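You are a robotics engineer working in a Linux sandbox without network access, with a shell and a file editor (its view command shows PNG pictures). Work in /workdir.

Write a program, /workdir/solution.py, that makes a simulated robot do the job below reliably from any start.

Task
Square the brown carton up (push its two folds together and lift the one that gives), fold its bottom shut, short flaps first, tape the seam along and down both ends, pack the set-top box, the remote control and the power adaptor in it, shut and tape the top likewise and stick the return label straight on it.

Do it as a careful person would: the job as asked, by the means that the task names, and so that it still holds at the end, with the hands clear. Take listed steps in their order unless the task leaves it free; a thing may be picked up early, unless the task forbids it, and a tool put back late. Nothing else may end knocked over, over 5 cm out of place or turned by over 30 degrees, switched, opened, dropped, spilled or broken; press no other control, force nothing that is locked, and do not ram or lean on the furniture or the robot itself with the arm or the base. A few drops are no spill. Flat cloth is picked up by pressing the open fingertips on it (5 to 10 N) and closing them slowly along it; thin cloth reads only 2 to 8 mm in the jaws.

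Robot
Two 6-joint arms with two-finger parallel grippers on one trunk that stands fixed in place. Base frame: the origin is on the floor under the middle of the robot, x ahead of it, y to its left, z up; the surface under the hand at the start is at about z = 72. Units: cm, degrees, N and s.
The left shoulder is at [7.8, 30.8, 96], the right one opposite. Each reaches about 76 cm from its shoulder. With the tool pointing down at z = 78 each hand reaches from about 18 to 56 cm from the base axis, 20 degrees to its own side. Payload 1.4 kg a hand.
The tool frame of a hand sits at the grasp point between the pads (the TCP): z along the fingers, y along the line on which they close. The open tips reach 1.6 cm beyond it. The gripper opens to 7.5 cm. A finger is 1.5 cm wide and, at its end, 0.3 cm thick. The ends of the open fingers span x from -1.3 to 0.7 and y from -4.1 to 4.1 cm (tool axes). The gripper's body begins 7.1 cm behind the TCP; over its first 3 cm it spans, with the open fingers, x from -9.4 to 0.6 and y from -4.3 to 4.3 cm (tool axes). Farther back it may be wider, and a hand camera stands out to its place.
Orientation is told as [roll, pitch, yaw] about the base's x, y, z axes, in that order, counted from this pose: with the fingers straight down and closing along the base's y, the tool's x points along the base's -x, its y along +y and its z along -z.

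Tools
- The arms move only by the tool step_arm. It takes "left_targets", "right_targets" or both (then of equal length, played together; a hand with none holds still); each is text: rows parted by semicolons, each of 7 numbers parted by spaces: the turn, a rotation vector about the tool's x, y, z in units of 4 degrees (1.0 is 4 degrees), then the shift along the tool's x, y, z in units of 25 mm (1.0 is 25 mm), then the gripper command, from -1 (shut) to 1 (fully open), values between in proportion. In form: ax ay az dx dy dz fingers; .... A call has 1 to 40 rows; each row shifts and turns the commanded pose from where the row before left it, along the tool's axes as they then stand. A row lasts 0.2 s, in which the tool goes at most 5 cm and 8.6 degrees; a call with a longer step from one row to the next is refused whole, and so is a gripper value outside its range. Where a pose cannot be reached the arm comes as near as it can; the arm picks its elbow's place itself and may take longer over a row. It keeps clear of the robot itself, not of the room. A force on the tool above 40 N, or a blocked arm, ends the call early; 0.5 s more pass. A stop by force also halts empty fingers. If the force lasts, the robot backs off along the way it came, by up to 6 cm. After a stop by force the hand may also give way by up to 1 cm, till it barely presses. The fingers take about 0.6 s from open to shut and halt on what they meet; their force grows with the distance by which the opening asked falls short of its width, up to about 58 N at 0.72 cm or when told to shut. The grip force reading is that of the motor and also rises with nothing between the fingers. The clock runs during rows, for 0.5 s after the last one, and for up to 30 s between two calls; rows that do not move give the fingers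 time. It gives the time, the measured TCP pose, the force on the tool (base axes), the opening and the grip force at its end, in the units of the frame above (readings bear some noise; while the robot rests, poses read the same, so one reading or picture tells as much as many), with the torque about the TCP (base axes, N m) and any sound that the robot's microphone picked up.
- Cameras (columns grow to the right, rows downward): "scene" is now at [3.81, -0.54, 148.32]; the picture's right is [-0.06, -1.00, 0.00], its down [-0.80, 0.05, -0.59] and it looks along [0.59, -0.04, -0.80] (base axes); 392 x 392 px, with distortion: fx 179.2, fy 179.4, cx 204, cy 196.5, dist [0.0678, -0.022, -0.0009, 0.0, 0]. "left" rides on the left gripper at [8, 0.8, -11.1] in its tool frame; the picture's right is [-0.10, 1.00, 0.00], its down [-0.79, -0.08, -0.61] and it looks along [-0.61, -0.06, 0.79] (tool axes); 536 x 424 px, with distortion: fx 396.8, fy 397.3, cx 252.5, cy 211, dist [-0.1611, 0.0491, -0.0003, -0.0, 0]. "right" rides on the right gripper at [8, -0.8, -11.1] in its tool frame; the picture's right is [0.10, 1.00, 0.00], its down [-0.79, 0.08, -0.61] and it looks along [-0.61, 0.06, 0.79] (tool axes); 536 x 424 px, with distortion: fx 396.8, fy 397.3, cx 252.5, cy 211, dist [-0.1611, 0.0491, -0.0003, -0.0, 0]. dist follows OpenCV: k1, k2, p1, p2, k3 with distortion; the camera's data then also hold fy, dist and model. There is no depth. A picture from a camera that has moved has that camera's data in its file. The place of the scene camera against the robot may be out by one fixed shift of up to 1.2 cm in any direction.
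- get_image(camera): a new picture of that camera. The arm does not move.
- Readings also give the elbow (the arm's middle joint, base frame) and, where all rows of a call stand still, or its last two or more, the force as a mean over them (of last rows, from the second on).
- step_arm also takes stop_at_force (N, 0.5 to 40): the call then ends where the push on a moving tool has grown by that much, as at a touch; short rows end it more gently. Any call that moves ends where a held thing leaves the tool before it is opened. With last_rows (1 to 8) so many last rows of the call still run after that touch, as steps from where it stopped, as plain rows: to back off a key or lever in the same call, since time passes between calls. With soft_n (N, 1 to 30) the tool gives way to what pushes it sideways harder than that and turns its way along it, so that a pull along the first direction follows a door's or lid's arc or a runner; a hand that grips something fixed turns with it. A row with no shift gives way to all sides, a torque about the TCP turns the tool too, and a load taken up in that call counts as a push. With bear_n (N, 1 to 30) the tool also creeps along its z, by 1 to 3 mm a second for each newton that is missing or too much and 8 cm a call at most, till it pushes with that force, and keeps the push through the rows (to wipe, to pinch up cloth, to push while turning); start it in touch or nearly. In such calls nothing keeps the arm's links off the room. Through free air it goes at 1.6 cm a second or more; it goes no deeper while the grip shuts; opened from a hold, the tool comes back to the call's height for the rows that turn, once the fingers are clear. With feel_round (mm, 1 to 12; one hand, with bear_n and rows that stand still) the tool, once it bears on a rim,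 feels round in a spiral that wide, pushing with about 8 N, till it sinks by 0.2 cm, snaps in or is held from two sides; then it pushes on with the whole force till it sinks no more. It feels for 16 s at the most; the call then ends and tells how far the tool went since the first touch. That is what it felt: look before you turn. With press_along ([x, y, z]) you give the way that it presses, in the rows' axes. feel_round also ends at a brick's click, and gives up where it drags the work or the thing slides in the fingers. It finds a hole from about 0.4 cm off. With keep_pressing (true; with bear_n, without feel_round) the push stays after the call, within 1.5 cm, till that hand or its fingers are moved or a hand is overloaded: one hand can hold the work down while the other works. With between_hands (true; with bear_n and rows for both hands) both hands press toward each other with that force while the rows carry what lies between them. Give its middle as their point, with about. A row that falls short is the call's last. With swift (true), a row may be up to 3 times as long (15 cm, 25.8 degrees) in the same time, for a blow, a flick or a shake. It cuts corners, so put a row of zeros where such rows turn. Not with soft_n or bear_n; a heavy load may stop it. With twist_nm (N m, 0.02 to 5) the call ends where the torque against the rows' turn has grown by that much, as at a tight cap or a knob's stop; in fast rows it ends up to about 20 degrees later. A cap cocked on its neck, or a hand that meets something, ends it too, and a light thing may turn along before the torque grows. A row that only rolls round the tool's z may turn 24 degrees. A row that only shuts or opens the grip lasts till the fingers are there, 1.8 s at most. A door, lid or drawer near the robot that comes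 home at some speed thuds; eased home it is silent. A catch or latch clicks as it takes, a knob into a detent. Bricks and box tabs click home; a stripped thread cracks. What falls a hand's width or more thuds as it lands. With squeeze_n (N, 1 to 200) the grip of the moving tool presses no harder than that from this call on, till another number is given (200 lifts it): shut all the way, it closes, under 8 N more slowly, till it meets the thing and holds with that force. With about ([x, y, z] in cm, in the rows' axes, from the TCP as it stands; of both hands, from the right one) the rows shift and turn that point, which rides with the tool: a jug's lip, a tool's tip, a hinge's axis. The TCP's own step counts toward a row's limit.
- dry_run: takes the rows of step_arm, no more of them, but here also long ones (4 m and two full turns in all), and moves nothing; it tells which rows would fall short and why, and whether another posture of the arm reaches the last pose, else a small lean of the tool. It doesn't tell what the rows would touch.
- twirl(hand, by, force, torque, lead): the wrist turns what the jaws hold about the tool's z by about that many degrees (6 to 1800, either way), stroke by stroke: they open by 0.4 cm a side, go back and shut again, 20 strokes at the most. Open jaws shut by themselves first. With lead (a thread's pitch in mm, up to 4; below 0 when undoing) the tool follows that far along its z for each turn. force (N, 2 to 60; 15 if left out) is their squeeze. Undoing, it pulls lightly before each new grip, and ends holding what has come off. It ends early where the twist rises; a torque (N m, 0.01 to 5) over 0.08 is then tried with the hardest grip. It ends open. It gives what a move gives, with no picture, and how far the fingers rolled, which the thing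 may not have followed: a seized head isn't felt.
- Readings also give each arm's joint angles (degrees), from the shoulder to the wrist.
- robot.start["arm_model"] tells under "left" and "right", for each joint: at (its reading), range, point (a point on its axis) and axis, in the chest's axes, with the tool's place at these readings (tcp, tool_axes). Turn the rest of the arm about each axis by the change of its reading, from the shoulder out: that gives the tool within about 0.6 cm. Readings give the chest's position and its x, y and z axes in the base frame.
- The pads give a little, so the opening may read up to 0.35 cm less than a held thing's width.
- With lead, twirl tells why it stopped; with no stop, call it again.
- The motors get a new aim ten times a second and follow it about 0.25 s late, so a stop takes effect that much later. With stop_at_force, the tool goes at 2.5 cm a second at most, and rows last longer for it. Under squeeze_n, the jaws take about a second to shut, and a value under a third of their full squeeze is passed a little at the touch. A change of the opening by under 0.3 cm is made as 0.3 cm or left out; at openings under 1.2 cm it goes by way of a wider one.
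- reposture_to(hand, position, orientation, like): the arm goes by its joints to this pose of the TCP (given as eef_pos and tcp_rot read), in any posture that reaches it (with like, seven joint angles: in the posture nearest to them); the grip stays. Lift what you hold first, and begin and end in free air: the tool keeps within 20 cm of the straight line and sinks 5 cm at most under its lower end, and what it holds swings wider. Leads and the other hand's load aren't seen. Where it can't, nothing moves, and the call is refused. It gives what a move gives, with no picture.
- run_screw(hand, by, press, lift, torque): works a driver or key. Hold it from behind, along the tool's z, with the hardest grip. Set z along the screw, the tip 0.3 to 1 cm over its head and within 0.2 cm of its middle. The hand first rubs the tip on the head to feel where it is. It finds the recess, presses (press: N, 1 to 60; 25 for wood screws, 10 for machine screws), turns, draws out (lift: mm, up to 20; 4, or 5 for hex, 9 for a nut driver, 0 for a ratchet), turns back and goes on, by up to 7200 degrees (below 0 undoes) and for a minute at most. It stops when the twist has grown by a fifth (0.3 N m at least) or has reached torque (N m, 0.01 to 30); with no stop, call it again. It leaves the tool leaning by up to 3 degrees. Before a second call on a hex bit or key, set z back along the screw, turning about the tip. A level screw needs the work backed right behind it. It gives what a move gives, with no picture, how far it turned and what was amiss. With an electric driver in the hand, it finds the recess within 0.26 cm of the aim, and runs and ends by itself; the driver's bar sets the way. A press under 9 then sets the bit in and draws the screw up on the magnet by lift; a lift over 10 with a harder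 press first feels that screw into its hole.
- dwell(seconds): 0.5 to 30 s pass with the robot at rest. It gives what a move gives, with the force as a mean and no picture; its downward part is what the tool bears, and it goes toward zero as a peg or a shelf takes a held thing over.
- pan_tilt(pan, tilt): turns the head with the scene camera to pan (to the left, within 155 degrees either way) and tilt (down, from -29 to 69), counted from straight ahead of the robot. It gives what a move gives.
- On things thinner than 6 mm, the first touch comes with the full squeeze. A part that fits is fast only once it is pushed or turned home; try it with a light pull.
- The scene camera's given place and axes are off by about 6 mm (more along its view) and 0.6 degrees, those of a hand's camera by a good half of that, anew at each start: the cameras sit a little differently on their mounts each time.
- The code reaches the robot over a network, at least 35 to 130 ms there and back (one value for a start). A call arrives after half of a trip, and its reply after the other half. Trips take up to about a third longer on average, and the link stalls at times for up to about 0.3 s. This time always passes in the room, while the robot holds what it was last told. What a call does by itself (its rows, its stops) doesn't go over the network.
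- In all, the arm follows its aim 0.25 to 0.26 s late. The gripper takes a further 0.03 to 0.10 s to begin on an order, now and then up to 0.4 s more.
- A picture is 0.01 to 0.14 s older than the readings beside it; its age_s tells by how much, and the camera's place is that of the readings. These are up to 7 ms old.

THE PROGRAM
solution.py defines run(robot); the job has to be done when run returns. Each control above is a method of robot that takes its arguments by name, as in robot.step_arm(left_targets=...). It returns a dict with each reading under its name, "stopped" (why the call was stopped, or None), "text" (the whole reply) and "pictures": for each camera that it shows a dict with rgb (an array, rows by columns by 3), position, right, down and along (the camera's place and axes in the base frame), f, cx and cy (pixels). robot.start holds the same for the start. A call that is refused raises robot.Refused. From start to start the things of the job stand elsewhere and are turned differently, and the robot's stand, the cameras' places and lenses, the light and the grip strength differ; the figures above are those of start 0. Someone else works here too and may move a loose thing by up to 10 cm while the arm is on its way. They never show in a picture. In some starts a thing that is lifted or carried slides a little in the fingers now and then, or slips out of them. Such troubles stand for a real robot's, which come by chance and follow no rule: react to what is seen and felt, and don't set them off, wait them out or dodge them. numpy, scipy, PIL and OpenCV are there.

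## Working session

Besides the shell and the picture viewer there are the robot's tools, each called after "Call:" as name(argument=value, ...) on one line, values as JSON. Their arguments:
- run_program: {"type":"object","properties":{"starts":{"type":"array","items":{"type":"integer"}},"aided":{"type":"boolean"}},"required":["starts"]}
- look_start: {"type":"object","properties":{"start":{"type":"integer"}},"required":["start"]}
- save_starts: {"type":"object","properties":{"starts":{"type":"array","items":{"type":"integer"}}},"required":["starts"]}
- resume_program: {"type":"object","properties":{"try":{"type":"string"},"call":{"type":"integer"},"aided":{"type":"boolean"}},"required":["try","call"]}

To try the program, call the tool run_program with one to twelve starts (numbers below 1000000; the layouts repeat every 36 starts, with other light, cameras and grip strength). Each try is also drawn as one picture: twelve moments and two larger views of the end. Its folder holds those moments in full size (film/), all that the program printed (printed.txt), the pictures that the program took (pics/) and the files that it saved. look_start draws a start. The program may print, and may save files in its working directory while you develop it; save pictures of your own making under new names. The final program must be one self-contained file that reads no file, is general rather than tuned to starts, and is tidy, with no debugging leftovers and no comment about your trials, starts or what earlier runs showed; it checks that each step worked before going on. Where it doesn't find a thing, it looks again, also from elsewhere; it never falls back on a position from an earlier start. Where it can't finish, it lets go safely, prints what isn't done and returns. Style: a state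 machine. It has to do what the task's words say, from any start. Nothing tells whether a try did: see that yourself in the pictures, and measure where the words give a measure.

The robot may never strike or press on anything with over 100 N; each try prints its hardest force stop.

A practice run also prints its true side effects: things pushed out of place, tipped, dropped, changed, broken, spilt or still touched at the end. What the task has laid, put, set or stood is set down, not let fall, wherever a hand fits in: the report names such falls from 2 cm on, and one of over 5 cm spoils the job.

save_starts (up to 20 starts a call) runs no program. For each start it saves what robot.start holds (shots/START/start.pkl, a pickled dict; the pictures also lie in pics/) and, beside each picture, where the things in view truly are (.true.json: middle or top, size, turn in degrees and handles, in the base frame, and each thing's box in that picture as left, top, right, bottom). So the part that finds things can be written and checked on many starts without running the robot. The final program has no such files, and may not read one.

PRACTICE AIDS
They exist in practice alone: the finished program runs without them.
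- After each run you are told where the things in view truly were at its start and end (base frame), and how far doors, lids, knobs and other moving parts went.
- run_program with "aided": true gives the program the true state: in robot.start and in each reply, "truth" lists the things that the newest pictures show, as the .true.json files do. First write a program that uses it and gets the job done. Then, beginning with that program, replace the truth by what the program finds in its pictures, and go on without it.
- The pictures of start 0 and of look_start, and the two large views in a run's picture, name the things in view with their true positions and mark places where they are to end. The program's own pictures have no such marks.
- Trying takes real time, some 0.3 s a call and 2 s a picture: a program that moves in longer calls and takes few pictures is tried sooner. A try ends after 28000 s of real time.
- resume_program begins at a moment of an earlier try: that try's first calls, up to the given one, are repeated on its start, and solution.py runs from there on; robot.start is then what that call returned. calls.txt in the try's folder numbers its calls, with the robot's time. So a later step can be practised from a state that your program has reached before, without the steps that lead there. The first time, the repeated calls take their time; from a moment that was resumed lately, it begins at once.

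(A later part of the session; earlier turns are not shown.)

```bash
cd /workdir && cat src/moves.py
```

```text
# ---------------------------------------------------------------- handling things

class Handler(Planner):
    """The moves that the steps are made of."""

    def go(self, ways, **options):
        if not self.arms.move(ways, **options):
            raise Trouble("an arm was stopped")

    def through(self, stops, **options):
        """Moves through a list of stops, each with an aim for the same hands."""
        self.go({hand: [stop[hand] for stop in stops] for hand in stops[0]}, **options)

    def holding(self, hand):
        return hand in self.held and abs(self.arms.opening(hand) - self.held[hand][0].width) < 0.8

    def pick(self, thing, grasp):
        arms, hand, gap = self.arms, grasp.hand, min(WIDEST, thing.width + 3)
        self.rest(OTHER[hand])
        self.come_to(thing, {hand: grasp.hover(thing, gap)})
        self.go({hand: grasp.aim(thing, gap).but(3.5 * Z)}, speed=2)
        self.look_closely(thing, hand)
        self.go({hand: grasp.aim(thing, gap).but(3.2 * Z)})
        self.go({hand: grasp.aim(thing, gap)}, speed=1)
        arms.settle(hand, tries=1)
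        arms.grip(hand, 0)
        self.held[hand] = (thing, grasp)
        if not self.holding(hand):
            raise Trouble(f"the {thing.name} was missed")
        arms.load[hand] = grasp.load(thing)
        self.go({hand: grasp.hover(thing, 0)}, speed=1.5)
        self.check_hold(hand)

    def check_hold(self, hand):
        if not self.holding(hand):
            raise Trouble(f"the {self.held[hand][0].name} has slipped out")

    def release(self, hand, place, gap):
        """Opens the hand on a thing that has come to stand at a place."""
        thing, _ = self.held.pop(hand)
        vars(thing).update(vars(place))
        self.arms.load[hand] = Load()
        self.arms.grip(hand, gap)

    def put(self, hand, place):
        arms, (thing, grasp) = self.arms, self.held[hand]
        arms.travel({hand: grasp.hover(place, 0)}, self.obstacles())
        self.check_hold(hand)
        self.go({hand: grasp.aim(place, 0).but(2 * Z)}, speed=2)
        arms.settle(hand)
        self.go({hand: grasp.aim(place, 0).but(-0.3 * Z)}, speed=0.6)
        self.release(hand, place, min(WIDEST, thing.width + 3))
        self.go({hand: grasp.hover(place, None)}, speed=2)

    def direct_grasp(self, thing, wanted):
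        grasp, spare = best_of(wanted, lambda grasp: [self.grasp_room(grasp, thing, thing)], 1.0)
        return grasp if spare > 0.15 else None

    def move_over(self, thing, grasp, place):
        self.pick(thing, grasp)
        self.put(grasp.hand, place)
        self.rest()
        self.locate(thing, self.views())

    def relay(self, thing, wanted, ideal):
        """Sets a thing where one of the wanted grasps can take it, or draws it nearer if no hand can pinch it."""
        plan = self.plan_relay(thing, wanted, ideal)
        if plan is not None:
            self.move_over(thing, *plan)
        elif isinstance(thing, Item):
            self.draw_near(thing)
        else:
            raise Trouble(f"the {thing.name} is out of reach")

    def take(self, thing, wanted, ideal):
        """Takes a thing with one of the wanted grasps, after moving it to where that can be done; tells the hand."""
        for _ in range(4):
            grasp = self.direct_grasp(thing, wanted)
            if grasp is not None:
                self.pick(thing, grasp)
                return grasp.hand
            self.relay(thing, wanted, ideal)
        raise Trouble(f"the {thing.name} cannot be taken")

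    def drag(self, thing, goal, points, push):
        """Slides a thing over the table under the fingertips."""
        frames, spare = self.plan_drag(thing, goal, points)
        if spare < -0.3:
            raise Trouble(f"the {thing.name} is out of reach")

        def stop(share, up=0.0, push=0.0):
            return {hand: dragging_aim(thing.towards(goal, share), points[hand], frames[hand], up, push) for hand in points}

        self.come_to(thing, stop(0, 5))
        self.through([stop(0, 1), stop(0, 0, push)], speed=1, hold=1)
        self.through([stop(share, 0, push) for share in np.linspace(0.2, 1, 5)], speed=1, hold=2)
        self.through([stop(1), stop(1, 5)], speed=1.5)
        vars(thing).update(at=goal.at, yaw=goal.yaw)

    def draw_near(self, item):
        """Drags an item to the nearest place where a hand can pinch it."""
        grasps = [Grasp(hand, point, R) for point, R in item.holds() for hand in SIDE if abs(R[2, 1]) < 0.05]

        def spares(option):
            place, hand = option
            yield 0.5 + min(self.space(item, item.towards(place, share)) + 2 * (share < 0.3) for share in np.linspace(0.1, 1, 10))
            yield max(self.grasp_room(grasp, item, place) for grasp in grasps)
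            yield self.plan_drag(item, place, {hand: 0 * X})[1]

        places = self.places(item, np.arange(26, 66, 3), np.arange(-60, 28, 3), [item.yaw], lambda place: norm(place.at - item.at), 2)
        (place, hand), _ = best_of(((place, hand) for place in places if norm(place.at - item.at) > 3 for hand in SIDE), spares, 1.0)
        self.rest(OTHER[hand])
        self.drag(item, place, {hand: 0.5 * item.R.T @ unit(item.at - place.at)}, 4)
        self.rest()
        self.locate(item, self.views())

    def lead(self, goal):
        """Holds the carton between the fingertips by its end walls and leads it to a goal."""
        arms, carton = self.arms, self.carton
        frames, spare = self.plan_clamp(carton, goal)
        if spare < -0.8:
            raise Trouble("the carton is out of reach")

        def stop(stage, off=0.0, push=0.0, up=0.0):
            return {hand: clamp_aim(hand, frames[hand], stage, off, push).but(up * Z) for hand in SIDE}

        self.come_to(carton, stop(Stage(carton, goal, 0), 3.2, up=2))
        way, push = stages(carton, goal), 6 if carton.taped else 4
        self.go(stop(way[0], 2), speed=2)
        arms.settle(*SIDE)
        self.through([stop(way[0]), stop(way[0], push=push)], speed=0.7, hold=2)
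        if abs(norm(arms.now("left").tip - arms.now("right").tip) - Carton.LENGTH) > 1.6:
            raise Trouble("the carton is not between the fingers")
        self.through([stop(stage, push=push) for stage in way[1:]], speed=1.5, spin=4, hold=2)
        self.through([stop(way[-1]), stop(way[-1], 2.5), stop(way[-1], 3.2, up=2)], speed=1.5)
        vars(carton).update(at=goal.at, yaw=goal.yaw)
        self.rest()

    def clear_area(self, place):
        """Moves an item that is in the way of a place for the carton; tells whether there was one that could be moved."""
        self.reserved = [Block(block.centre, block.size + 4, block.R) for block in place.blocks()]
        try:
            for item in self.items:
                if item.floor == TABLE and clearance(item.balls(), place.blocks()) < 1.8:
                    for hands in (["right"], SIDE):
                        plan = self.plan_relay(item, [Grasp(hand, *hold) for hold in item.holds(12) for hand in hands], item.at)
                        if plan is not None:
                            self.move_over(item, *plan)
                            return True
            return False
        finally:
            self.reserved = []

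    def make_ready(self, yaws, spare):
        """Slides the carton to a place where the next step has room, unless it stands at one."""
        now = spare(self.carton)
        while now < 0.4:
            goal, then = self.plan_station(self.carton, yaws, spare)
            if then < 0.45 and self.clear_area(self.carton.but(at=STATION - 2 * Y, yaw=yaws[0])):
                now = spare(self.carton)
                continue
            if then > now + 0.2:
                self.lead(goal)
                self.look_round()
            return

    def fold(self, flaps, way):
        """Bends two flaps in from outside and holds them till the creases have set; tells how far both went."""
        arms, carton = self.arms, self.carton
        frames, spare = self.plan_folding(carton, flaps)
        if spare < -1:
            raise Trouble("the flaps are out of reach")

        def stop(angle, off=0.0, push=0.0, up=0.0):
            return {hand: flap_aim(carton, k, frames[hand], angle, off, push and push + extra[hand]).but(up * Z) for hand, k in flaps.items()}

        extra, passed = dict.fromkeys(SIDE, 0.0), [0]
        self.come_to(carton, stop(0, 2.5, up=3))
        self.go(stop(0, 1.8), speed=2)
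        arms.settle(*SIDE)
        self.go(stop(0), speed=1)
        for angle, push in way:
            if not arms.move(stop(angle, push=push), speed=1) or any(arms.lag(hand) > 1.8 and extra[hand] > 4 for hand in SIDE):
                break
            passed.append(angle)
            extra = {hand: float(np.clip(extra[hand] + 2.5 * arms.lag(hand), 0, 5)) for hand in SIDE}
        else:
            arms.dwell(20)
            if max(map(arms.lag, SIDE)) > 1.5:
                passed.pop()
        back = [stop(angle - 4) for angle in passed[::-1] if angle >= 75] or [stop(passed[-1], 0.5)]
        self.through(back + [stop(min(75, passed[-1]), up=4), stop(0, 2.5, up=3)], speed=1.5)
        carton.flaps, carton.skew = carton.flaps.copy(), 0.0
        carton.flaps[list(flaps.values())] = np.clip(0.68 * (passed[-1] - 13), carton.flaps[list(flaps.values())], 88)
        self.rest()
        return passed[-1]

    def let_go(self):
        """Backs both hands off, sets down what they hold and brings them to rest."""
        arms = self.arms
        for hand in SIDE:
            arms.resync(hand)
            if hand in self.held and not self.holding(hand):
                del self.held[hand]
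                arms.load[hand] = Load()
                arms.grip(hand, WIDEST)
            aim = arms.aim[hand]
            ways = [aim.but(7 * unit(Z - share * aim.R[:, 2])) for share in (1, 0, 5)] + [aim.but(3 * Z), aim]
            arms.move({hand: best_of(ways, lambda way: [room(hand, way, self.obstacles())], 1.0)[0]}, speed=1.5)
        for hand in list(self.held):
            self.put(hand, self.held[hand][0])
        self.rest()
```

```bash
cd /workdir && cat src/bench.py src/ways.py
```

```text
# ---------------------------------------------------------------- knowing where things are

class Moved(Trouble):
    """A thing is no longer where it was when the move was planned."""


class Bench:
    """What is known of the table and the things on it, and the ways to look at them and get to them."""

    def __init__(self, robot):
        self.arms = Arms(robot)
        self.eyes = Eyes(self.arms)
        self.table, self.carton, self.gun, self.feeder = None, FlatCarton(), Gun(), Feeder()
        self.items, self.held, self.reserved = [SetTopBox(), Remote(), Adaptor()], {}, []
        self.label, self.gun_home = None, None

    def things(self):
        """The things that stand on the table."""
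        held = [thing for thing, _ in self.held.values()]
        return [thing for thing in (self.carton, self.gun, self.feeder, *self.items) if thing.floor == TABLE and thing not in held]

    def others(self, *but):
        return [self.table.leaflet] + [block for thing in self.things() if thing.known and thing not in but for block in thing.blocks()]

    def obstacles(self, *but):
        if self.table is None:
            return [Block.between((0, -200, 0), (200, 200, TABLE + 10))]
        beside = Block.between((self.table.front + 5, -200, 0), (200, self.table.right - 8, TABLE + 14))
        return [TABLE_TOP, beside, *self.others(*but)]

    def rest(self, *hands):
        self.arms.travel({hand: rest_aim(hand) for hand in hands or SIDE}, self.obstacles())

    def views(self, *hands):
        return [self.eyes.view(camera) for camera in ("scene", *hands)]

    def cleared(self, view, thing):
        """A view without the other things that could hide a thing or be taken for it."""
        known = [other for other in self.things() if other.known and other is not thing]
        if isinstance(thing, Card):
            known = [other for other in known if other is self.gun or norm(other.at - view.at) < norm(thing.at - view.at)]
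        blocks = [block for other in known if other is not self.carton for block in other.blocks()] + [self.table.leaflet] * (thing.name != "carton")
        view = view.without([block.balls(50) for block in blocks], 0.2)
        if isinstance(thing, Item):
            view.open &= self.table.inside(view.spots(TABLE)) > 0.3
        if self.carton in known and isinstance(self.carton, Carton) and thing.floor == TABLE:
            look = self.carton.look(view)
            view.open &= ~(look.cover(self.carton.faces()) & (cv2.morphologyEx(look.likeness, cv2.MORPH_CLOSE, np.ones((7, 7))) > 0.3))
        return view

    def best_fit(self, guesses, views, within):
        """Of some guesses at a thing, the one that fits the views best within some distance of its place; and how well."""
        spots, found = plan_spots(TABLE), []
        for guess in guesses:
            allowed = (self.table.inside(spots) > -1) & (np.linalg.norm(spots - level(guess.at, TABLE), axis=-1) < within)
            looks = [guess.look(view) for view in views]
            above = [look for look in looks[1:] if look.view.at[2] > guess.height + 14 and look.agreement(guess.faces())[0] > 0.3]
            starts = [guess] * guess.known + [searched(guess, look, allowed) for look in looks[:1] + above]
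            for k, start in enumerate(starts):
                if all(start.way_from(before) > 2 for before in starts[:k]):
                    thing = fitted(start, looks)
                    seen, filled = np.array([look.agreement(thing.faces()) for look in looks]).T
                    found.append((sum(look.score(thing.faces()) for look in looks), seen @ filled / max(seen.sum(), 0.5), thing))
        return max(found, key=lambda entry: entry[0])[:0:-1]

    def spot(self, thing, views, guesses=None, within=14.0):
        """Brings what is known of a thing up to date, if the views show it."""
        views = [self.cleared(view, thing) for view in views]
        found, quality = self.best_fit(guesses or [thing], views, within if thing.known else 200)
        if quality >= 0.5:
            thing.__class__, thing.__dict__ = type(found), dict(vars(found), known=True)
        return quality >= 0.5

    def locate(self, thing, views, guesses=None):
        """Finds a thing in the views, or else anywhere on the table with the arms out of the way, or else from close by."""
        if self.spot(thing, views, guesses, 200 if isinstance(thing, Item) else 14):
            return
        self.rest()
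        views = self.views()
        if self.spot(thing, views, guesses, 200):
            return
        for hand in SIDE:
            if hand not in self.held:
                target = level(thing.at, TABLE) if thing.known else vec(self.table.front + 25, self.table.left - 44 + 24 * SIDE[hand], TABLE)
                for aim in self.eyes.lookouts(hand, target, self.obstacles(), 2, (30, 48), (25, 80)):
                    self.arms.travel({hand: aim}, self.obstacles())
                    if self.spot(thing, [self.eyes.view(hand)], guesses, 200):
                        return
                self.rest(hand)
        raise Trouble(f"the {thing.name} is not to be seen")

    def follow(self, things, views):
        """Finds again those of some things that are seen to have left their place; tells whether there were any."""
        moved = False
        for thing in things:
            if thing is not self.carton and thing.shows:
                shares = [thing.look(self.cleared(view, thing)).agreement(thing.faces()) for view in views if view.takes_in(thing.faces())]
                if max((filled for seen, filled in shares if seen > 0.6), default=1) < 0.5:
                    before = thing.but()
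                    moved |= self.spot(thing, views) and thing.way_from(before) > 2
        return moved

    def look_round(self, guesses=None):
        """Finds the carton, and any other thing that has left its place."""
        views = self.views()
        self.locate(self.carton, views, guesses)
        self.follow(self.things(), views)
        return views[0]

    def come_to(self, thing, aims, touched=()):
        """Brings the hands to their aims near a thing and looks once more at it."""
        self.arms.travel(aims, self.obstacles(*touched))
        self.look_closely(thing, *aims)

    def check_unmoved(self, thing):
        seen = thing.but()
        if self.spot(seen, self.views()) and seen.way_from(thing) > 2:
            vars(thing).update(vars(seen))
            raise Moved(f"the {thing.name} has been moved")

    def look_closely(self, thing, *hands):
        before = thing.but()
        self.arms.settle(*hands)
        views = self.views(*hands)
        if not self.spot(thing, views):
            raise Trouble(f"the {thing.name} is not to be seen")
        if thing.way_from(before) > 3:
            raise Moved(f"the {thing.name} has been moved")
        tips = [level(self.arms.now(hand).tip) for hand in hands]
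        if self.follow([other for other in self.things() if other is not thing and cdist([other.at], tips).min() < 22], views):
            raise Moved("a thing near the hands has been moved")


# ---------------------------------------------------------------- the ways of the hands round the carton

class Grasp:
    """A hand's hold on a thing: the TCP's place and the tool's frame, both in the thing's own frame."""

    def __init__(self, hand, point, R):
        self.hand, self.point, self.R = hand, point, R

    def aim(self, thing, gap):
        return Aim(level(thing.at, thing.floor) + thing.R @ self.point, thing.R @ self.R, gap)

    def hover(self, thing, gap):
        return self.aim(thing, gap).but(7 * Z)

    def load(self, thing):
        aim = self.aim(thing, 0)
        return Load(placed(thing.balls(), -aim.R.T @ aim.p, aim.R.T), thing.weight, self.R.T @ (thing.middle - self.point))


def dragging_aim(thing, point, R, up=0.0, push=0.0):
    """A fingertip on the top of a thing, at a point of the thing's own frame."""
    return tip_at(level(thing.at, thing.height + 0.7 * abs(R[2, 0]) + up) + thing.R @ point, R, push=-push * Z)


def squaring_aim(hand, flat, pitch, angle, push=0.0, down=0.0):
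    """A fingertip's edge on one fold of the flat carton, level with its crease, as the fold that gives rises by an angle."""
    along, (cos, sin, _) = heading(flat.yaw), heading(angle)
    tip, chord = flat.at + (TABLE + 0.2) * Z - 18.8 * along, unit((22 + 15 * cos) * along + 15 * sin * Z)
    if hand == "left":
        lean, force = 33, push * level(chord) - (0.15 * push + 1.5) * (push > 0) * Z
    else:
        lean, force = -28, -push * chord - down * Z
        tip = tip + (22.6 + 15 * cos) * along + (0.38 + 15 * sin) * Z
    return tip_at(tip, turn(Z, flat.yaw + 90) @ turn(X, -lean) @ turn(Y, -pitch) @ DOWN, push=force)


def leaning_wall(flat):
    """The end wall of a flat carton that is bent past square."""
    return Block((-24.7, 0, TABLE + 4.2), (15, 25, 0.5), turn(Y, 34)).placed(flat.at, flat.R)


class Stage:
    """The carton on its way to a goal, which may lie a tumble ahead: its yaw, its bulk and where it is held.

    For a tumble it is held by its centre of mass, where it follows the turn of the hands. It comes down on an
    edge while moving forward, so that the table tips it the rest of the way."""

    TIPPING, SLIDING = ((0, 0.5, 0), (0, 1.0, -1.2), (0, 1.5, -0.6)), (-1.5, 1.0, -1.5, 0.8)
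    TURNS, RUN_UPS = (75, 66, 66), (8, 5, 4)
    TUMBLE = ((0, 0, 0), (0.2, 0.6, 0.25), (0.45, 0.9, 0.5), (0.75, 0.9, 0.75), (1, 0.7, 1), (1, 0, 0.5), (1, -0.3, 0))

    def __init__(self, carton, goal, k):
        bulk, point = carton.bulk()[0], self.SLIDING[carton.tumbles] * Z
        step, self.turn, tilt, lift, back = carton.towards(goal, k / 6), 0.0, 0.0, 0.0, 0.0
        if goal.tumbles > carton.tumbles:
            share, lift, back = self.TUMBLE[k] * vec(1, 1, self.RUN_UPS[carton.tumbles])
            step, self.turn, point = carton.towards(goal, share), share * self.TURNS[carton.tumbles], self.TIPPING[carton.tumbles]
            tilt = np.interp(k, (4, 5, 6), (self.turn, 0.65 * self.turn + 31.5, 90))
        R, middle = step.R @ turn(X, tilt), bulk.centre - carton.height * Z
        centre = level(step.at - back * step.away, TABLE + np.abs(R[2]) @ bulk.size / 2 - R[2] @ middle + lift)
        self.yaw, self.bulk, self.point = step.yaw, Block(middle, bulk.size).placed(centre, R), centre + R @ point


def stages(carton, goal):
    return [Stage(carton, goal, k) for k in range(len(Stage.TUMBLE))]


def clamp_aim(hand, R, stage, off=0.0, push=0.0):
    """The end of a finger's back on an end wall. R is told in the carton's frame."""
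    out = SIDE[hand] * heading(stage.yaw)
    R = turn(Z, stage.yaw) @ turn(X, stage.turn) @ R
    return tip_at(stage.point + (Carton.LENGTH / 2 + off) * out, R, push=-push * out)


def flap_aim(carton, k, R, angle, off=0.0, push=0.0):
    """A fingertip on the outer face of a flap, near its free edge. The hands lean apart where the short flaps come closest."""
    hinge, out, length = carton.hinge(k)
    R = turn(np.cross(Z, out), (k < 2) * np.interp(angle, (6, 36, 90, 128), (0, 11, 11, 0))) @ R
    cos, sin, _ = heading(angle)
    normal = cos * out + sin * Z
    thickness = 0.25 + 0.8 * abs(R[:, 0] @ normal) + 0.3 * abs(R[:, 1] @ normal)
    reach = length - np.interp(angle, (15, 40, 90, 120), (1.7, 1.2, 1.7, 1.4))
    point = hinge + reach * (cos * Z - sin * out) + (off + thickness) * normal
    return tip_at(point - 1.3 * (k < 2) * carton.away, R, push=-push * normal)


SHORT_FLAPS, LONG_FLAPS = {"left": 1, "right": 0}, {"left": 3, "right": 2}
SHORT_FOLD = ((6, 3), (14, 5), (24, 6), (36, 6), (50, 6), (70, 6), (90, 6), (110, 6), (128, 6), (140, 6), (148, 6))
LONG_FOLD = ((6, 4), (14, 7), (24, 8), (36, 8), (50, 8), (65, 8), (80, 8), (90, 9))


def flap_block(carton, k, angle, inward):
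    """A flap, made thicker on its inner or its outer side."""
    hinge, out, length = carton.hinge(k)
    cos, sin, _ = heading(angle)
    R = np.column_stack([cos * out + sin * Z, np.cross(Z, out), cos * Z - sin * out])
    return Block(hinge + R @ (-1 if inward else 0.7, 0, length / 2), (2, carton.WIDTH if k < 2 else carton.LENGTH, length), R)


TAIL = 0.3
TAPE_START = ((-15, TAIL, -10, 0, 0), (-12.6, TAIL, -10, 1, 0), (-12.4, TAIL, -10, 5, 0))
TAPE_UP = ((-12.4, TAIL, -10, 5.5, 0), (-12.4, 4.2, -10, 5, 0), (-12.4, 4.9, -10, 2.5, 0), (-12.3, 6.5, -10, 1, 0), (-10.7, 6.7, -9, 0, 0),
           (-10.3, 6.1, -8, 0, 2), (-10.2, 6.1, -8, 0, 6))
TAPE_ON = ((-10.2, 6.1, -8, 0, 7), (1, 6.1, 0, 0, 7))
TAPE_DOWN = ((7, 6.1, 14, 0, 7), (9.5, 6.1, 48, 0, 6.5), (10.6, 6.1, 49, 0, 5), (13.6, 6.1, 49, 0, 3), (13.6, 3.6, 49, 0, 0),
             (12.4, 3.4, 49, -2, 0), (12.4, 3.4, 49, -4.5, 0))
TAPE_OFF = ((13.5, 0.5, 32, 0, 0), (15.5, 1, 34, 0, 0), (15.5, 9, 30, 0, 0), (4, 10.5, 10, 0, 0), (-8, 10.5, -5, 0, 0))


def roller_aim(carton, along, up, lean, forward=0.0, down=0.0):
    """The hand that has the gun's roller at a point from the carton's middle, the handle leant along the seam."""
    cos, sin, _ = heading(lean)
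    gun = np.column_stack([-cos * Z - sin * carton.along, sin * Z - cos * carton.along, -carton.away])
    grip, R = gun @ (Gun.HANDLE - Gun.ROLLER), gun @ Gun.TAPING
    return Aim(carton.centre + along * carton.along + up * Z + grip, R, 0.0, forward * carton.along - down * Z, -R.T @ grip)


def straddle_aim(carton, R, up, push=0.0):
    """Open fingers on both long flaps, by the end of the seam."""
    return tip_at(carton.rim + 8.5 * carton.along + up * Z, R, np.interp(up, (0.7, 3.7), (4.5, 5.5)), -push * Z)


def steady_aim(carton, R, up, push=0.0):
    """A fingertip on the far flap, out of the gun's way."""
    return tip_at(carton.rim + 6 * carton.along + 5.8 * carton.away + (0.4 + up) * Z, R, push=-push * Z)


def pinch_frame(side, slant, pitch):
    """One finger above a label and one below, in the label's frame."""
    return turn(Y, pitch) @ turn(Z, slant) @ axes(X, side * Y)


def peeling_aim(feeder, R, back, gap=0.0):
    way = unit(R[:, 2] * (1, 0, 1))
    return tip_at(feeder.point(Label.PINCH - 0.6 * abs(R[0, 0]) * X - back * way), feeder.R @ R, gap)


def label_place(carton, across):
    """Where the label goes: lengthwise on the middle of a long flap."""
    return Label(carton.at + across * carton.away, carton.yaw + 180).but(floor=carton.rim[2], height=carton.rim[2], known=True)


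def laying_aim(label, R, up, gap=0.0, back=0.0):
    """The fingers that hold the label's one end so high over its place, while its other end stays put."""
    free = 5 - Label.PINCH[0]
    return tip_at(label.point((5 - math.sqrt(free ** 2 - min(up, 4.2) ** 2) - back) * X + up * Z), label.R @ R, gap)


def dab_aim(label, R, along, across=0.0, up=0.0, push=0.0):
    return tip_at(label.point(vec(along, across, up + 0.7 * abs(R[2, 0]))), R, push=-push * Z)


def dabs(label, R, rows, columns):
    """The aims of a fingertip that presses on each spot of a grid in turn."""
    return [dab_aim(label, R, along, across, up, push) for along in rows for across in columns
            for up, push in ((1.2, 0), (0, 0), (0, 6), (0, 6), (0, 0), (1.2, 0))]


def packed(item, carton, along, across, floor, yaw):
    return item.but(at=carton.at + along * carton.along + across * carton.away, yaw=carton.yaw + yaw, floor=floor)


def packing_way(grasp, place, carton, lean, gap=0.0):
    """The hand's way down the middle of the open carton and then aside to an item's place, leant off the far flap."""
    last = grasp.aim(place, gap)
    last = tip_at(last.tip + math.sin(math.radians(lean)) * place.width / 2 * Z, turn(carton.along, -lean) @ last.R, gap)
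    across = (place.at - carton.at) @ carton.away
    top = carton.rim[2] + carton.LONG_FLAP + 1.5 - place.floor
    middle = -(across - 0.2 * lean) * carton.away
    return [last.but(middle + top * Z), last.but(middle + 6 * Z), last.but(4 * Z), last]


def carton_walls(carton):
    """The four walls of the upright carton, each with its open flap. The long flaps yield a little."""
    blocks = []
    for k in range(4):
        hinge, out, length = carton.hinge(k)
        thickness, width, aside = (3.3, carton.WIDTH, 1.5) if k < 2 else (0.3, carton.LENGTH, 0.9)
        middle = hinge + (length - carton.DEPTH) / 2 * Z + aside * out
        blocks.append(Block(middle, (thickness, width, length + carton.DEPTH), turn(Z, bearing(out))))
    return blocks
```

```bash
cd /workdir && cat src/plans.py src/body.py
```

```text
# ---------------------------------------------------------------- choosing places and postures

STATION = vec(45, -15, 0)


class Planner(Bench):
    """Chooses places for the things and postures for the hands; each plan ends with the room that it leaves."""

    def frames(self, options, trials, blocks, enough=1.2):
        """For each hand the first tool frame with enough room, else the best.

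        trials(hand, R) lists the aims of a move, each with the blocks that the fingertips touch then."""
        chosen, stands, least = {}, itertools.repeat(None), np.inf
        for hand, frames in options.items():
            chosen[hand], spare = best_of(frames, lambda R: (room(hand, aim, blocks, touched, other=other)
                                                             for (aim, touched), other in zip(trials(hand, R), stands)), enough)
            stands, least = [arm_balls(hand, aim) for aim, _ in trials(hand, chosen[hand])], min(least, spare)
        return chosen, least

    def space(self, thing, place):
        """How far a thing would stay from the others at a place."""
        return clearance(place.balls(), [STAND, *self.reserved, *self.others(thing)])

    def places(self, thing, xs, ys, yaws, cost, gap, real=None):
        """The free ones of some places for a thing, the cheapest first."""
        places = sorted((thing.but(at=vec(x, y, 0), yaw=yaw) for x in xs for y in ys for yaw in yaws), key=cost)
        return (place for place in places if self.table.inside(place.at) > place.footing and self.space(real or thing, place) >= gap)

    def plan_squaring(self, flat):
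        """The pitches of the hands that square a flat carton up."""
        blocks, along = self.obstacles(self.carton)[1:], heading(flat.yaw)

        def spares(hand, pitch):
            stops = ((2, 1.3, 0), (2, 0, 0), (2, 1.3, 5), *([(2, 13.5, 6)] if hand == "left" else [(70, 0, 0), (100, 0, 0), (146, 0, 0)]))
            for angle, off, up in stops:
                aim = squaring_aim(hand, flat, pitch, angle).but(up * Z - SIDE[hand] * off * along)
                yield min(room(hand, aim, blocks), hand_balls(aim, 3)[:, 2].min() - TABLE + 0.5, margin(hand, aim) / 10 - 0.5)

        found = {hand: best_of((10, 20, 30, 0), lambda pitch: spares(hand, pitch), 2.0) for hand in SIDE}
        return {hand: pitch for hand, (pitch, _) in found.items()}, min(clearance(leaning_wall(flat).balls(), blocks), *(s for _, s in found.values()))

    def plan_drag(self, thing, goal, points):
        """points tells where each hand presses on the thing."""
        def trials(hand, R):
            for share, up in ((0, 0), (1, 0), (0.5, 0), (0, 5), (1, 5)):
                yield dragging_aim(thing.towards(goal, share), points[hand], R, up), [Block.between((0, -200, 0), (200, 200, thing.height))]

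        options = {hand: postures(hand, thing.at, range(8, 76, 8), (0, 45, -45)) for hand in points}
        return self.frames(options, trials, self.obstacles(thing)[1:])

    def plan_clamp(self, carton, goal):
        """The frames of the hands that lead the carton to a goal."""
        way = stages(carton, goal)

        def trials(hand, R):
            for k, off, up in [(k, 0.3, 0) for k in (-1, 0, 2, 4)] + [(k, 3, up) for k in (0, -1) for up in (0, 2)]:
                slab = Block(level(way[k].point, TABLE + 12.5), (Carton.LENGTH, 40, 25), turn(Z, way[k].yaw))
                yield clamp_aim(hand, R, way[k], off).but(up * Z), [slab]

        def options(hand):
            pitches = (60, 55, 65, 50, 70, 45) if goal.tumbles > carton.tumbles else (10, 0, 20, 30, 40, -10, -20, 50, 60, 70)
            for pitch, lean in itertools.product(pitches, (40, 46, 35, 31)):
                yield turn(X, -pitch) @ axes(leaning(SIDE[hand] * X, lean), Y)

        frames, spare = self.frames({hand: options(hand) for hand in SIDE}, trials, self.obstacles(self.carton))
        return frames, min(spare, *(clearance(stage.bulk.balls(4), [STAND, *self.others(self.carton)]) + 0.5 for stage in way[2:]))

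    def plan_folding(self, carton, flaps):
        """flaps tells which hand folds which flap."""
        def trials(hand, R):
            k = flaps[hand]
            hinge, out, _ = carton.hinge(k)
            wall = Block(hinge - 6.2 * Z - out, (2, carton.WIDTH if k < 2 else carton.LENGTH, 10), turn(Z, bearing(out)))
            standing = [flap_block(carton, j, -8, False) for j in (2, 3) if k < 2]
            for angle in (140 if k < 2 else 92, 0, 45, 80):
                yield flap_aim(carton, k, R, angle), [flap_block(carton, k, angle, True), wall, *standing]
            yield flap_aim(carton, k, R, 0, 2.5).but(3 * Z), [flap_block(carton, k, 0, True), *standing]

        def frames(hand, k):
            hinge, out, _ = carton.hinge(k)
            if k < 2:
                return [axes(leaning(out, lean, -carton.away, pitch), -carton.away) for pitch in (19, 15, 24, 29) for lean in (9, 5, 14)]
            return [R for R in postures(hand, hinge, range(20, 70, 7), (0, 30, -30, 60, -60, 90, -90)) if -0.85 < R[:, 2] @ out / -R[2, 2] < -0.3]

        return self.frames({hand: frames(hand, k) for hand, k in flaps.items()}, trials, self.obstacles(self.carton), 0.7 if flaps is SHORT_FLAPS else 1.2)

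    def plan_taping(self, carton):
        """The left hand's frames while it straddles the seam and while it steadies the carton.

        The robot refuses commands that bring the right palm near the left arm's links, so these are kept well apart."""
        blocks, body = self.obstacles(self.carton, self.gun), [carton.body()]
        gun = Grasp("right", *next(self.gun.holds())).load(self.gun)
        first, second = ([roller_aim(carton, *row) for row in rows] for rows in ((TAPE_START[0], *TAPE_UP[::2], *TAPE_ON), TAPE_DOWN + TAPE_OFF))
        gun_room = min(min(room("right", aim, blocks, held=gun.balls), room("right", aim, body)) for aim in first + second)
        if gun_room < -1:
            return None, None, gun_room
        start, middle, *stands = (arm_balls("right", aim, gun.balls) for aim in (first[0], first[-1], *second[::2]))
        palms = np.concatenate([placed(HAND_BODY, *arm_pose("right", commanded_angles("right", aim, gun))) for aim in second[1:len(TAPE_DOWN)]])

        def straddling(R):
            for up, stand in ((0.5, middle), (7, start), (4, middle)):
                yield room("left", straddle_aim(carton, R, up), blocks, body, other=stand)

        def steadying(R):
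            for stand in stands:
                yield room("left", steady_aim(carton, R, 0.3), blocks, body, other=stand)
            yield 0.5 * apart(palms, link_balls("left", commanded_angles("left", steady_aim(carton, R, 0, 16)))) - 4.3

        options = [axes(leaning(carton.along, pitch, carton.away, side), carton.along) for side in (0, 8, -8) for pitch in (42, 50, 58)]
        straddle, straddle_room = best_of(options, straddling, 1.0)
        steady, steady_room = best_of(postures("left", carton.rim, range(36, 76, 8), (0, 30, -30, 60, -60, 90, -90)), steadying, 1.2)
        return straddle, steady, min(gun_room, straddle_room, steady_room)

    def plan_labelling(self, carton):
        """The left hand's frames for peeling and for laying, the label's place across the carton, the right hand's frame."""
        blocks, body = self.obstacles(self.carton), [carton.body()]
        round_feeder = self.obstacles(self.carton, self.feeder) + body

        def left_room(option):
            slant, peeling, side, laying, across = option
            for back, gap in ((9.5, 0), (0, 2.5), (5, 2.5)):
                yield room("left", peeling_aim(self.feeder, pinch_frame(side, slant, peeling), back, gap), round_feeder)
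            for up, back in ((0.6, 0), (7, 0), (3, 5)):
                yield room("left", laying_aim(label_place(carton, across), pinch_frame(side, slant, laying), up, 0, back), blocks, body)

        options = itertools.product((0, -20, -40), (15, 22, 8, 30), (1, -1), (28, 34), (-3.7, 3.7))
        (slant, peeling, side, laying, across), first = best_of(options, left_room, 0.8)
        label, laying = label_place(carton, across), pinch_frame(side, slant, laying)
        left = arm_balls("left", laying_aim(label, laying, 1))
        pressing, second = best_of(postures("right", carton.rim, range(8, 50, 8), (0, 45, -45) if first > 0 else (0,)),
                                   lambda R: (room("right", dab_aim(label, R, along, 0, up), blocks, body, other=other)
                                              for along, up, other in ((0.5, 0, left), (-4.5, 0, None), (4.5, 0, left), (6, 6, left))), 1.0)
        return pinch_frame(side, slant, peeling), laying, across, pressing, min(first, second)

    def home_room(self, carton):
        """The room for laying the gun back where it was, beside the carton."""
        blocks, home = self.obstacles(self.carton, self.gun)[1:] + carton.blocks(), self.gun_home
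        return min(clearance(home.balls(), carton.blocks()) - 1.5,
                   max(room("right", Grasp("right", *hold).aim(home, 5), blocks) for hold in home.holds()))

    def grasp_room(self, grasp, thing, place):
        """The room for a hand that takes a thing at a place, or leaves it there."""
        blocks, gap = self.obstacles(thing)[1:], min(WIDEST, thing.width + 3)
        spare = room(grasp.hand, grasp.aim(place, gap), blocks, [TABLE_TOP] * (thing is self.gun))
        return spare if spare < 0 else min(spare, room(grasp.hand, grasp.hover(place, gap), blocks))

    def plan_relay(self, thing, wanted, ideal):
        """A grasp that reaches a thing, and a place from which one of the wanted grasps can then take it."""
        firsts = [grasp for grasp in (Grasp(hand, *hold) for hold in thing.holds() for hand in SIDE) if self.grasp_room(grasp, thing, thing) > 0.3]
        for gap, spare in ((4, 1.2), (2, 0.6), (1, 0.3)) * bool(firsts):
            for place in self.places(thing, np.arange(max(26, self.table.front + 4.5), 70, 3), np.arange(-72, 12, 2), range(-180, 180, 15),
                                     lambda place: norm((place.at - ideal) * (0.5, 1, 0)) + abs(wrap(place.yaw - thing.yaw)) / 8, gap):
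                if any(self.grasp_room(grasp, thing, place) > spare for grasp in wanted):
                    for grasp in firsts:
                        if self.grasp_room(grasp, thing, place) > spare / 2:
                            return grasp, place
        return None

    def plan_packing(self, item, grasp, carton):
        """The item's place in the carton and the hand's lean there."""
        across, up, yaw, lean = item.berth
        shifts = (0, 0.6, -0.6) if up else (0, 1, -1, 1.8, -1.8)
        places = [packed(item, carton, along, across, TABLE + 0.7 + up, yaw + flip) for along in shifts for flip in (0, 180)]
        blocks = self.obstacles(self.carton, item)[1:] + carton_walls(carton)
        place, spare = best_of(places, lambda place: (room(grasp.hand, aim, blocks) for aim in packing_way(grasp, place, carton, lean)[::-1]), 0.9)
        return place, lean, spare

    def packing_grasps(self, item, carton):
        """The grasps with which an item can be lowered into the carton."""
        grasps = [Grasp(hand, *hold) for hold in item.holds(12) for hand in SIDE]
        spares = [self.plan_packing(item, grasp, carton)[2] for grasp in grasps]
        return [grasp for grasp, spare in zip(grasps, spares) if spare > min(0.3, max(spares) - 0.3)], max(spares)

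    def plan_station(self, carton, yaws, spare):
        """A place near the middle of the work area where a step has room and to which the carton can be led."""
        def cost(place):
            return norm(place.at - STATION) + abs(place.yaw - yaws[0]) / 3

        def spares(place):
            yield spare(place)
            yield self.plan_clamp(self.carton, place)[1]

        places = itertools.islice(self.places(carton, np.arange(39, 56, 2), np.arange(-35, -6, 2), yaws, cost, 0.8, self.carton), 250)
        return best_of(places, spares, 0.7)


# ---------------------------------------------------------------- room for the arms

def finger_balls():
    depth = np.arange(0, 7.4, 1.2)
    back, thick = np.interp(depth, (0, 5.5, 7.3), (-1.2, -4.5, -9)), np.interp(depth, (0, 2, 7), (0.3, 0.7, 3))
    return np.array([(x, y, 1.6 - d, 0) for d, b, t in zip(depth, back, thick)
                     for x in np.linspace(b, 0.7, round((0.7 - b) / 2) + 1) for y in (0, t)])


FINGER = finger_balls()
PALM = Block.between((-9.4, -5, -10), (0.6, 5, -7.1)).balls(3.0)
HAND_BODY = np.r_[PALM, Block.between((6.7, -2, -12.6), (9.5, 2, -9.8)).balls(3.0),
                  np.linspace((-4.4, 0, -13, 3.8), (-4.4, 0, -17, 3.8), 2), np.linspace((0, 0, -16, 0.5), (6, 0, -12.5, 0.5), 4)]
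LINK_RADIUS = 4.2
LINK_SHARES = np.r_[np.linspace(*np.eye(5)[:2], 5)[2:], np.linspace(*np.eye(5)[2:4], 6), np.eye(5)[4:]]
LEVERS = np.radians((55, 55, 42, 24, 20, 12))
STAND = Block.between((-30, -50, 0), (16.5, 50, 85.5))
TRUNK = [Block((0, y, 96), (27, 17, 30)) for y in (-30, 30)] + [Block((0, 0, 120), (12, 14, 80))]
TABLE_TOP = Block.between((-200, -200, 0), (200, 200, TABLE))
NOTHING = np.zeros((0, 4))


@functools.lru_cache(64)
def hand_outline(gap, skip):
    finger = FINGER[FINGER[:, 2] <= 1.6 - skip] + (0, gap / 2, 0, 0)
    return np.concatenate([finger, finger * (1, -1, 1, 1), HAND_BODY])


def hand_balls(aim, skip=0.0, held=NOTHING):
    """Outline of a hand and of what it holds, without the last centimetres of its fingers."""
    return placed(np.concatenate([hand_outline(round(aim.gap or 0.0, 1), skip), held]), aim.p, aim.R)


def link_balls(hand, q):
    return np.column_stack([LINK_SHARES @ arm_joints(hand, q), np.full(len(LINK_SHARES), LINK_RADIUS)])


def arm_balls(hand, aim, held=NOTHING):
    return np.concatenate([hand_balls(aim, held=held), link_balls(hand, solve_arm(hand, aim.p, aim.R)[0])])


def room(hand, aim, blocks, touched=(), held=NOTHING, other=None, ease=5.0):
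    """What a pose has to spare: from the joints' limits (ease degrees count as a centimetre), from things,
    from the other arm and, beyond the fingertips, from what they touch."""
    q, reach = solve_arm(hand, aim.p, aim.R)
    spare = min(reach / ease - 0.4, 2.5)
    if spare < -0.4:
        return spare - 3
    own, links = hand_balls(aim, held=held), link_balls(hand, q)
    whole = np.concatenate([own, links])
    spare = min(spare, clearance(own, TRUNK), clearance(whole, [STAND, *blocks]) - 0.3)
    if spare > -1 and len(touched):
        balls = np.concatenate([hand_balls(aim, 2.0), links])
        scale = 8 / np.minimum(np.abs((balls[:, :3] - aim.tip) @ aim.R[:, 2]) + (balls[:, 3] > 0) * 8 + 0.1, 8)
        spare = min(spare, (gaps(balls, touched) * scale).min())
    if spare > -1 and other is not None:
        spare = min(spare, apart(whole, other) - 1.5)
    return float(spare)


def postures(hand, point, tilts=range(0, 76, 8), rolls=(0, 45, -45, 90, -90)):
    """Tool frames for a hand at a point: every lean of the fingers, with a few rolls about them."""
    back = unit(level(shoulder(hand) - point))
    upright = axes(-Z, back)
    for tilt in tilts:
        for way in np.arange(0, 360, max(12, 500 / (tilt + 1))):
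            leaning = turn(turn(Z, way) @ np.cross(Z, back), tilt) @ upright
            for roll in rolls:
                yield leaning @ turn(Z, roll)


def rest_aim(hand):
    """Beside the table, out of the head camera's sight."""
    return Aim(*arm_pose(hand, vec(-48, 8, 98, 72, 90, 0)))


def find_way(hand, start, goal, spare):
    """Joint angles to swing through from one aim to another; spare(aim) tells the room at a pose."""
    ends = [solve_arm(hand, aim.p, aim.R)[0] for aim in (start, goal)]
    tight = [spare(start), spare(goal)]

    def free(q):
        aim = Aim(*arm_pose(hand, q), start.gap)
        need = min(1.8, *(s - 0.3 + 0.06 * np.abs(q - end) @ LEVERS for s, end in zip(tight, ends)))
        return spare(aim) >= need

    def passable(a, b):
        count = math.ceil(np.abs(a - b) @ LEVERS / 3.5) + 1
        return all(free(a + (b - a) * k / count) for k in sorted(range(1, count), key=lambda k: -(k & -k)))

    if passable(*ends):
        return ends[1:]
    rest = rest_aim(hand)
    seeds = ends + [solve_arm(hand, rest.p, rest.R)[0]]
    for aim in (start, goal):
        ways = [away * way for away in (5, 11) for way in (Z, -aim.R[:, 2], unit(Z - aim.R[:, 2]))] + [20 * Z, 28 * Z]
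        seeds += [solve_arm(hand, aim.p + way, aim.R)[0] for way in ways]
    for q, lift in itertools.product(ends, (5, 30)):
        seeds += [vec(q[0], lift, 85 - lift, 70, *q[4:]), vec(q[0], lift, 85 - lift, 70, 90, q[5] / 2)]
    nodes, known, rng = ends + [q for q in seeds[2:] if free(q)], {}, np.random.default_rng(0)
    for spread in (8, 14, 22, 30, 12, 40):
        guesses = rng.dirichlet(np.full(len(seeds), 0.15), 45) @ seeds + rng.normal(0, spread, (45, 6)) - (0, spread, 0, 0, 0, 0)
        nodes += [q for q in guesses if free(q)]
        cost = cdist(nodes * LEVERS, nodes * LEVERS) + 6
        for (i, j), good in known.items():
            cost[i, j] = cost[j, i] = cost[i, j] * good
        for _ in range(70):
            before, path = dijkstra(cost, indices=0, return_predecessors=True)[1], [1]
            while path[0] > 0:
                path.insert(0, before[path[0]])
            if path[0] < 0:
                break
            for i, j in zip(path, path[1:]):
                if (i, j) not in known:
                    known[i, j] = passable(nodes[i], nodes[j])
                if not known[i, j]:
                    cost[i, j] = cost[j, i] = 0
                    break
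            else:
                return [nodes[i] for i in path[1:]]
    raise Trouble(f"no free way for the {hand} arm")


def arm_parts(hand, aim):
    """The fingers, the palm, the rest of the hand and the links, each a group of balls with a convex outline."""
    balls, n = hand_balls(aim), len(FINGER)
    links = np.r_[[(*shoulder(hand), 5.0)], link_balls(hand, solve_arm(hand, aim.p, aim.R)[0])]
    return np.split(balls, (n, 2 * n, 2 * n + len(PALM))) + [links[k:k + 2] for k in range(len(links) - 1)]
```

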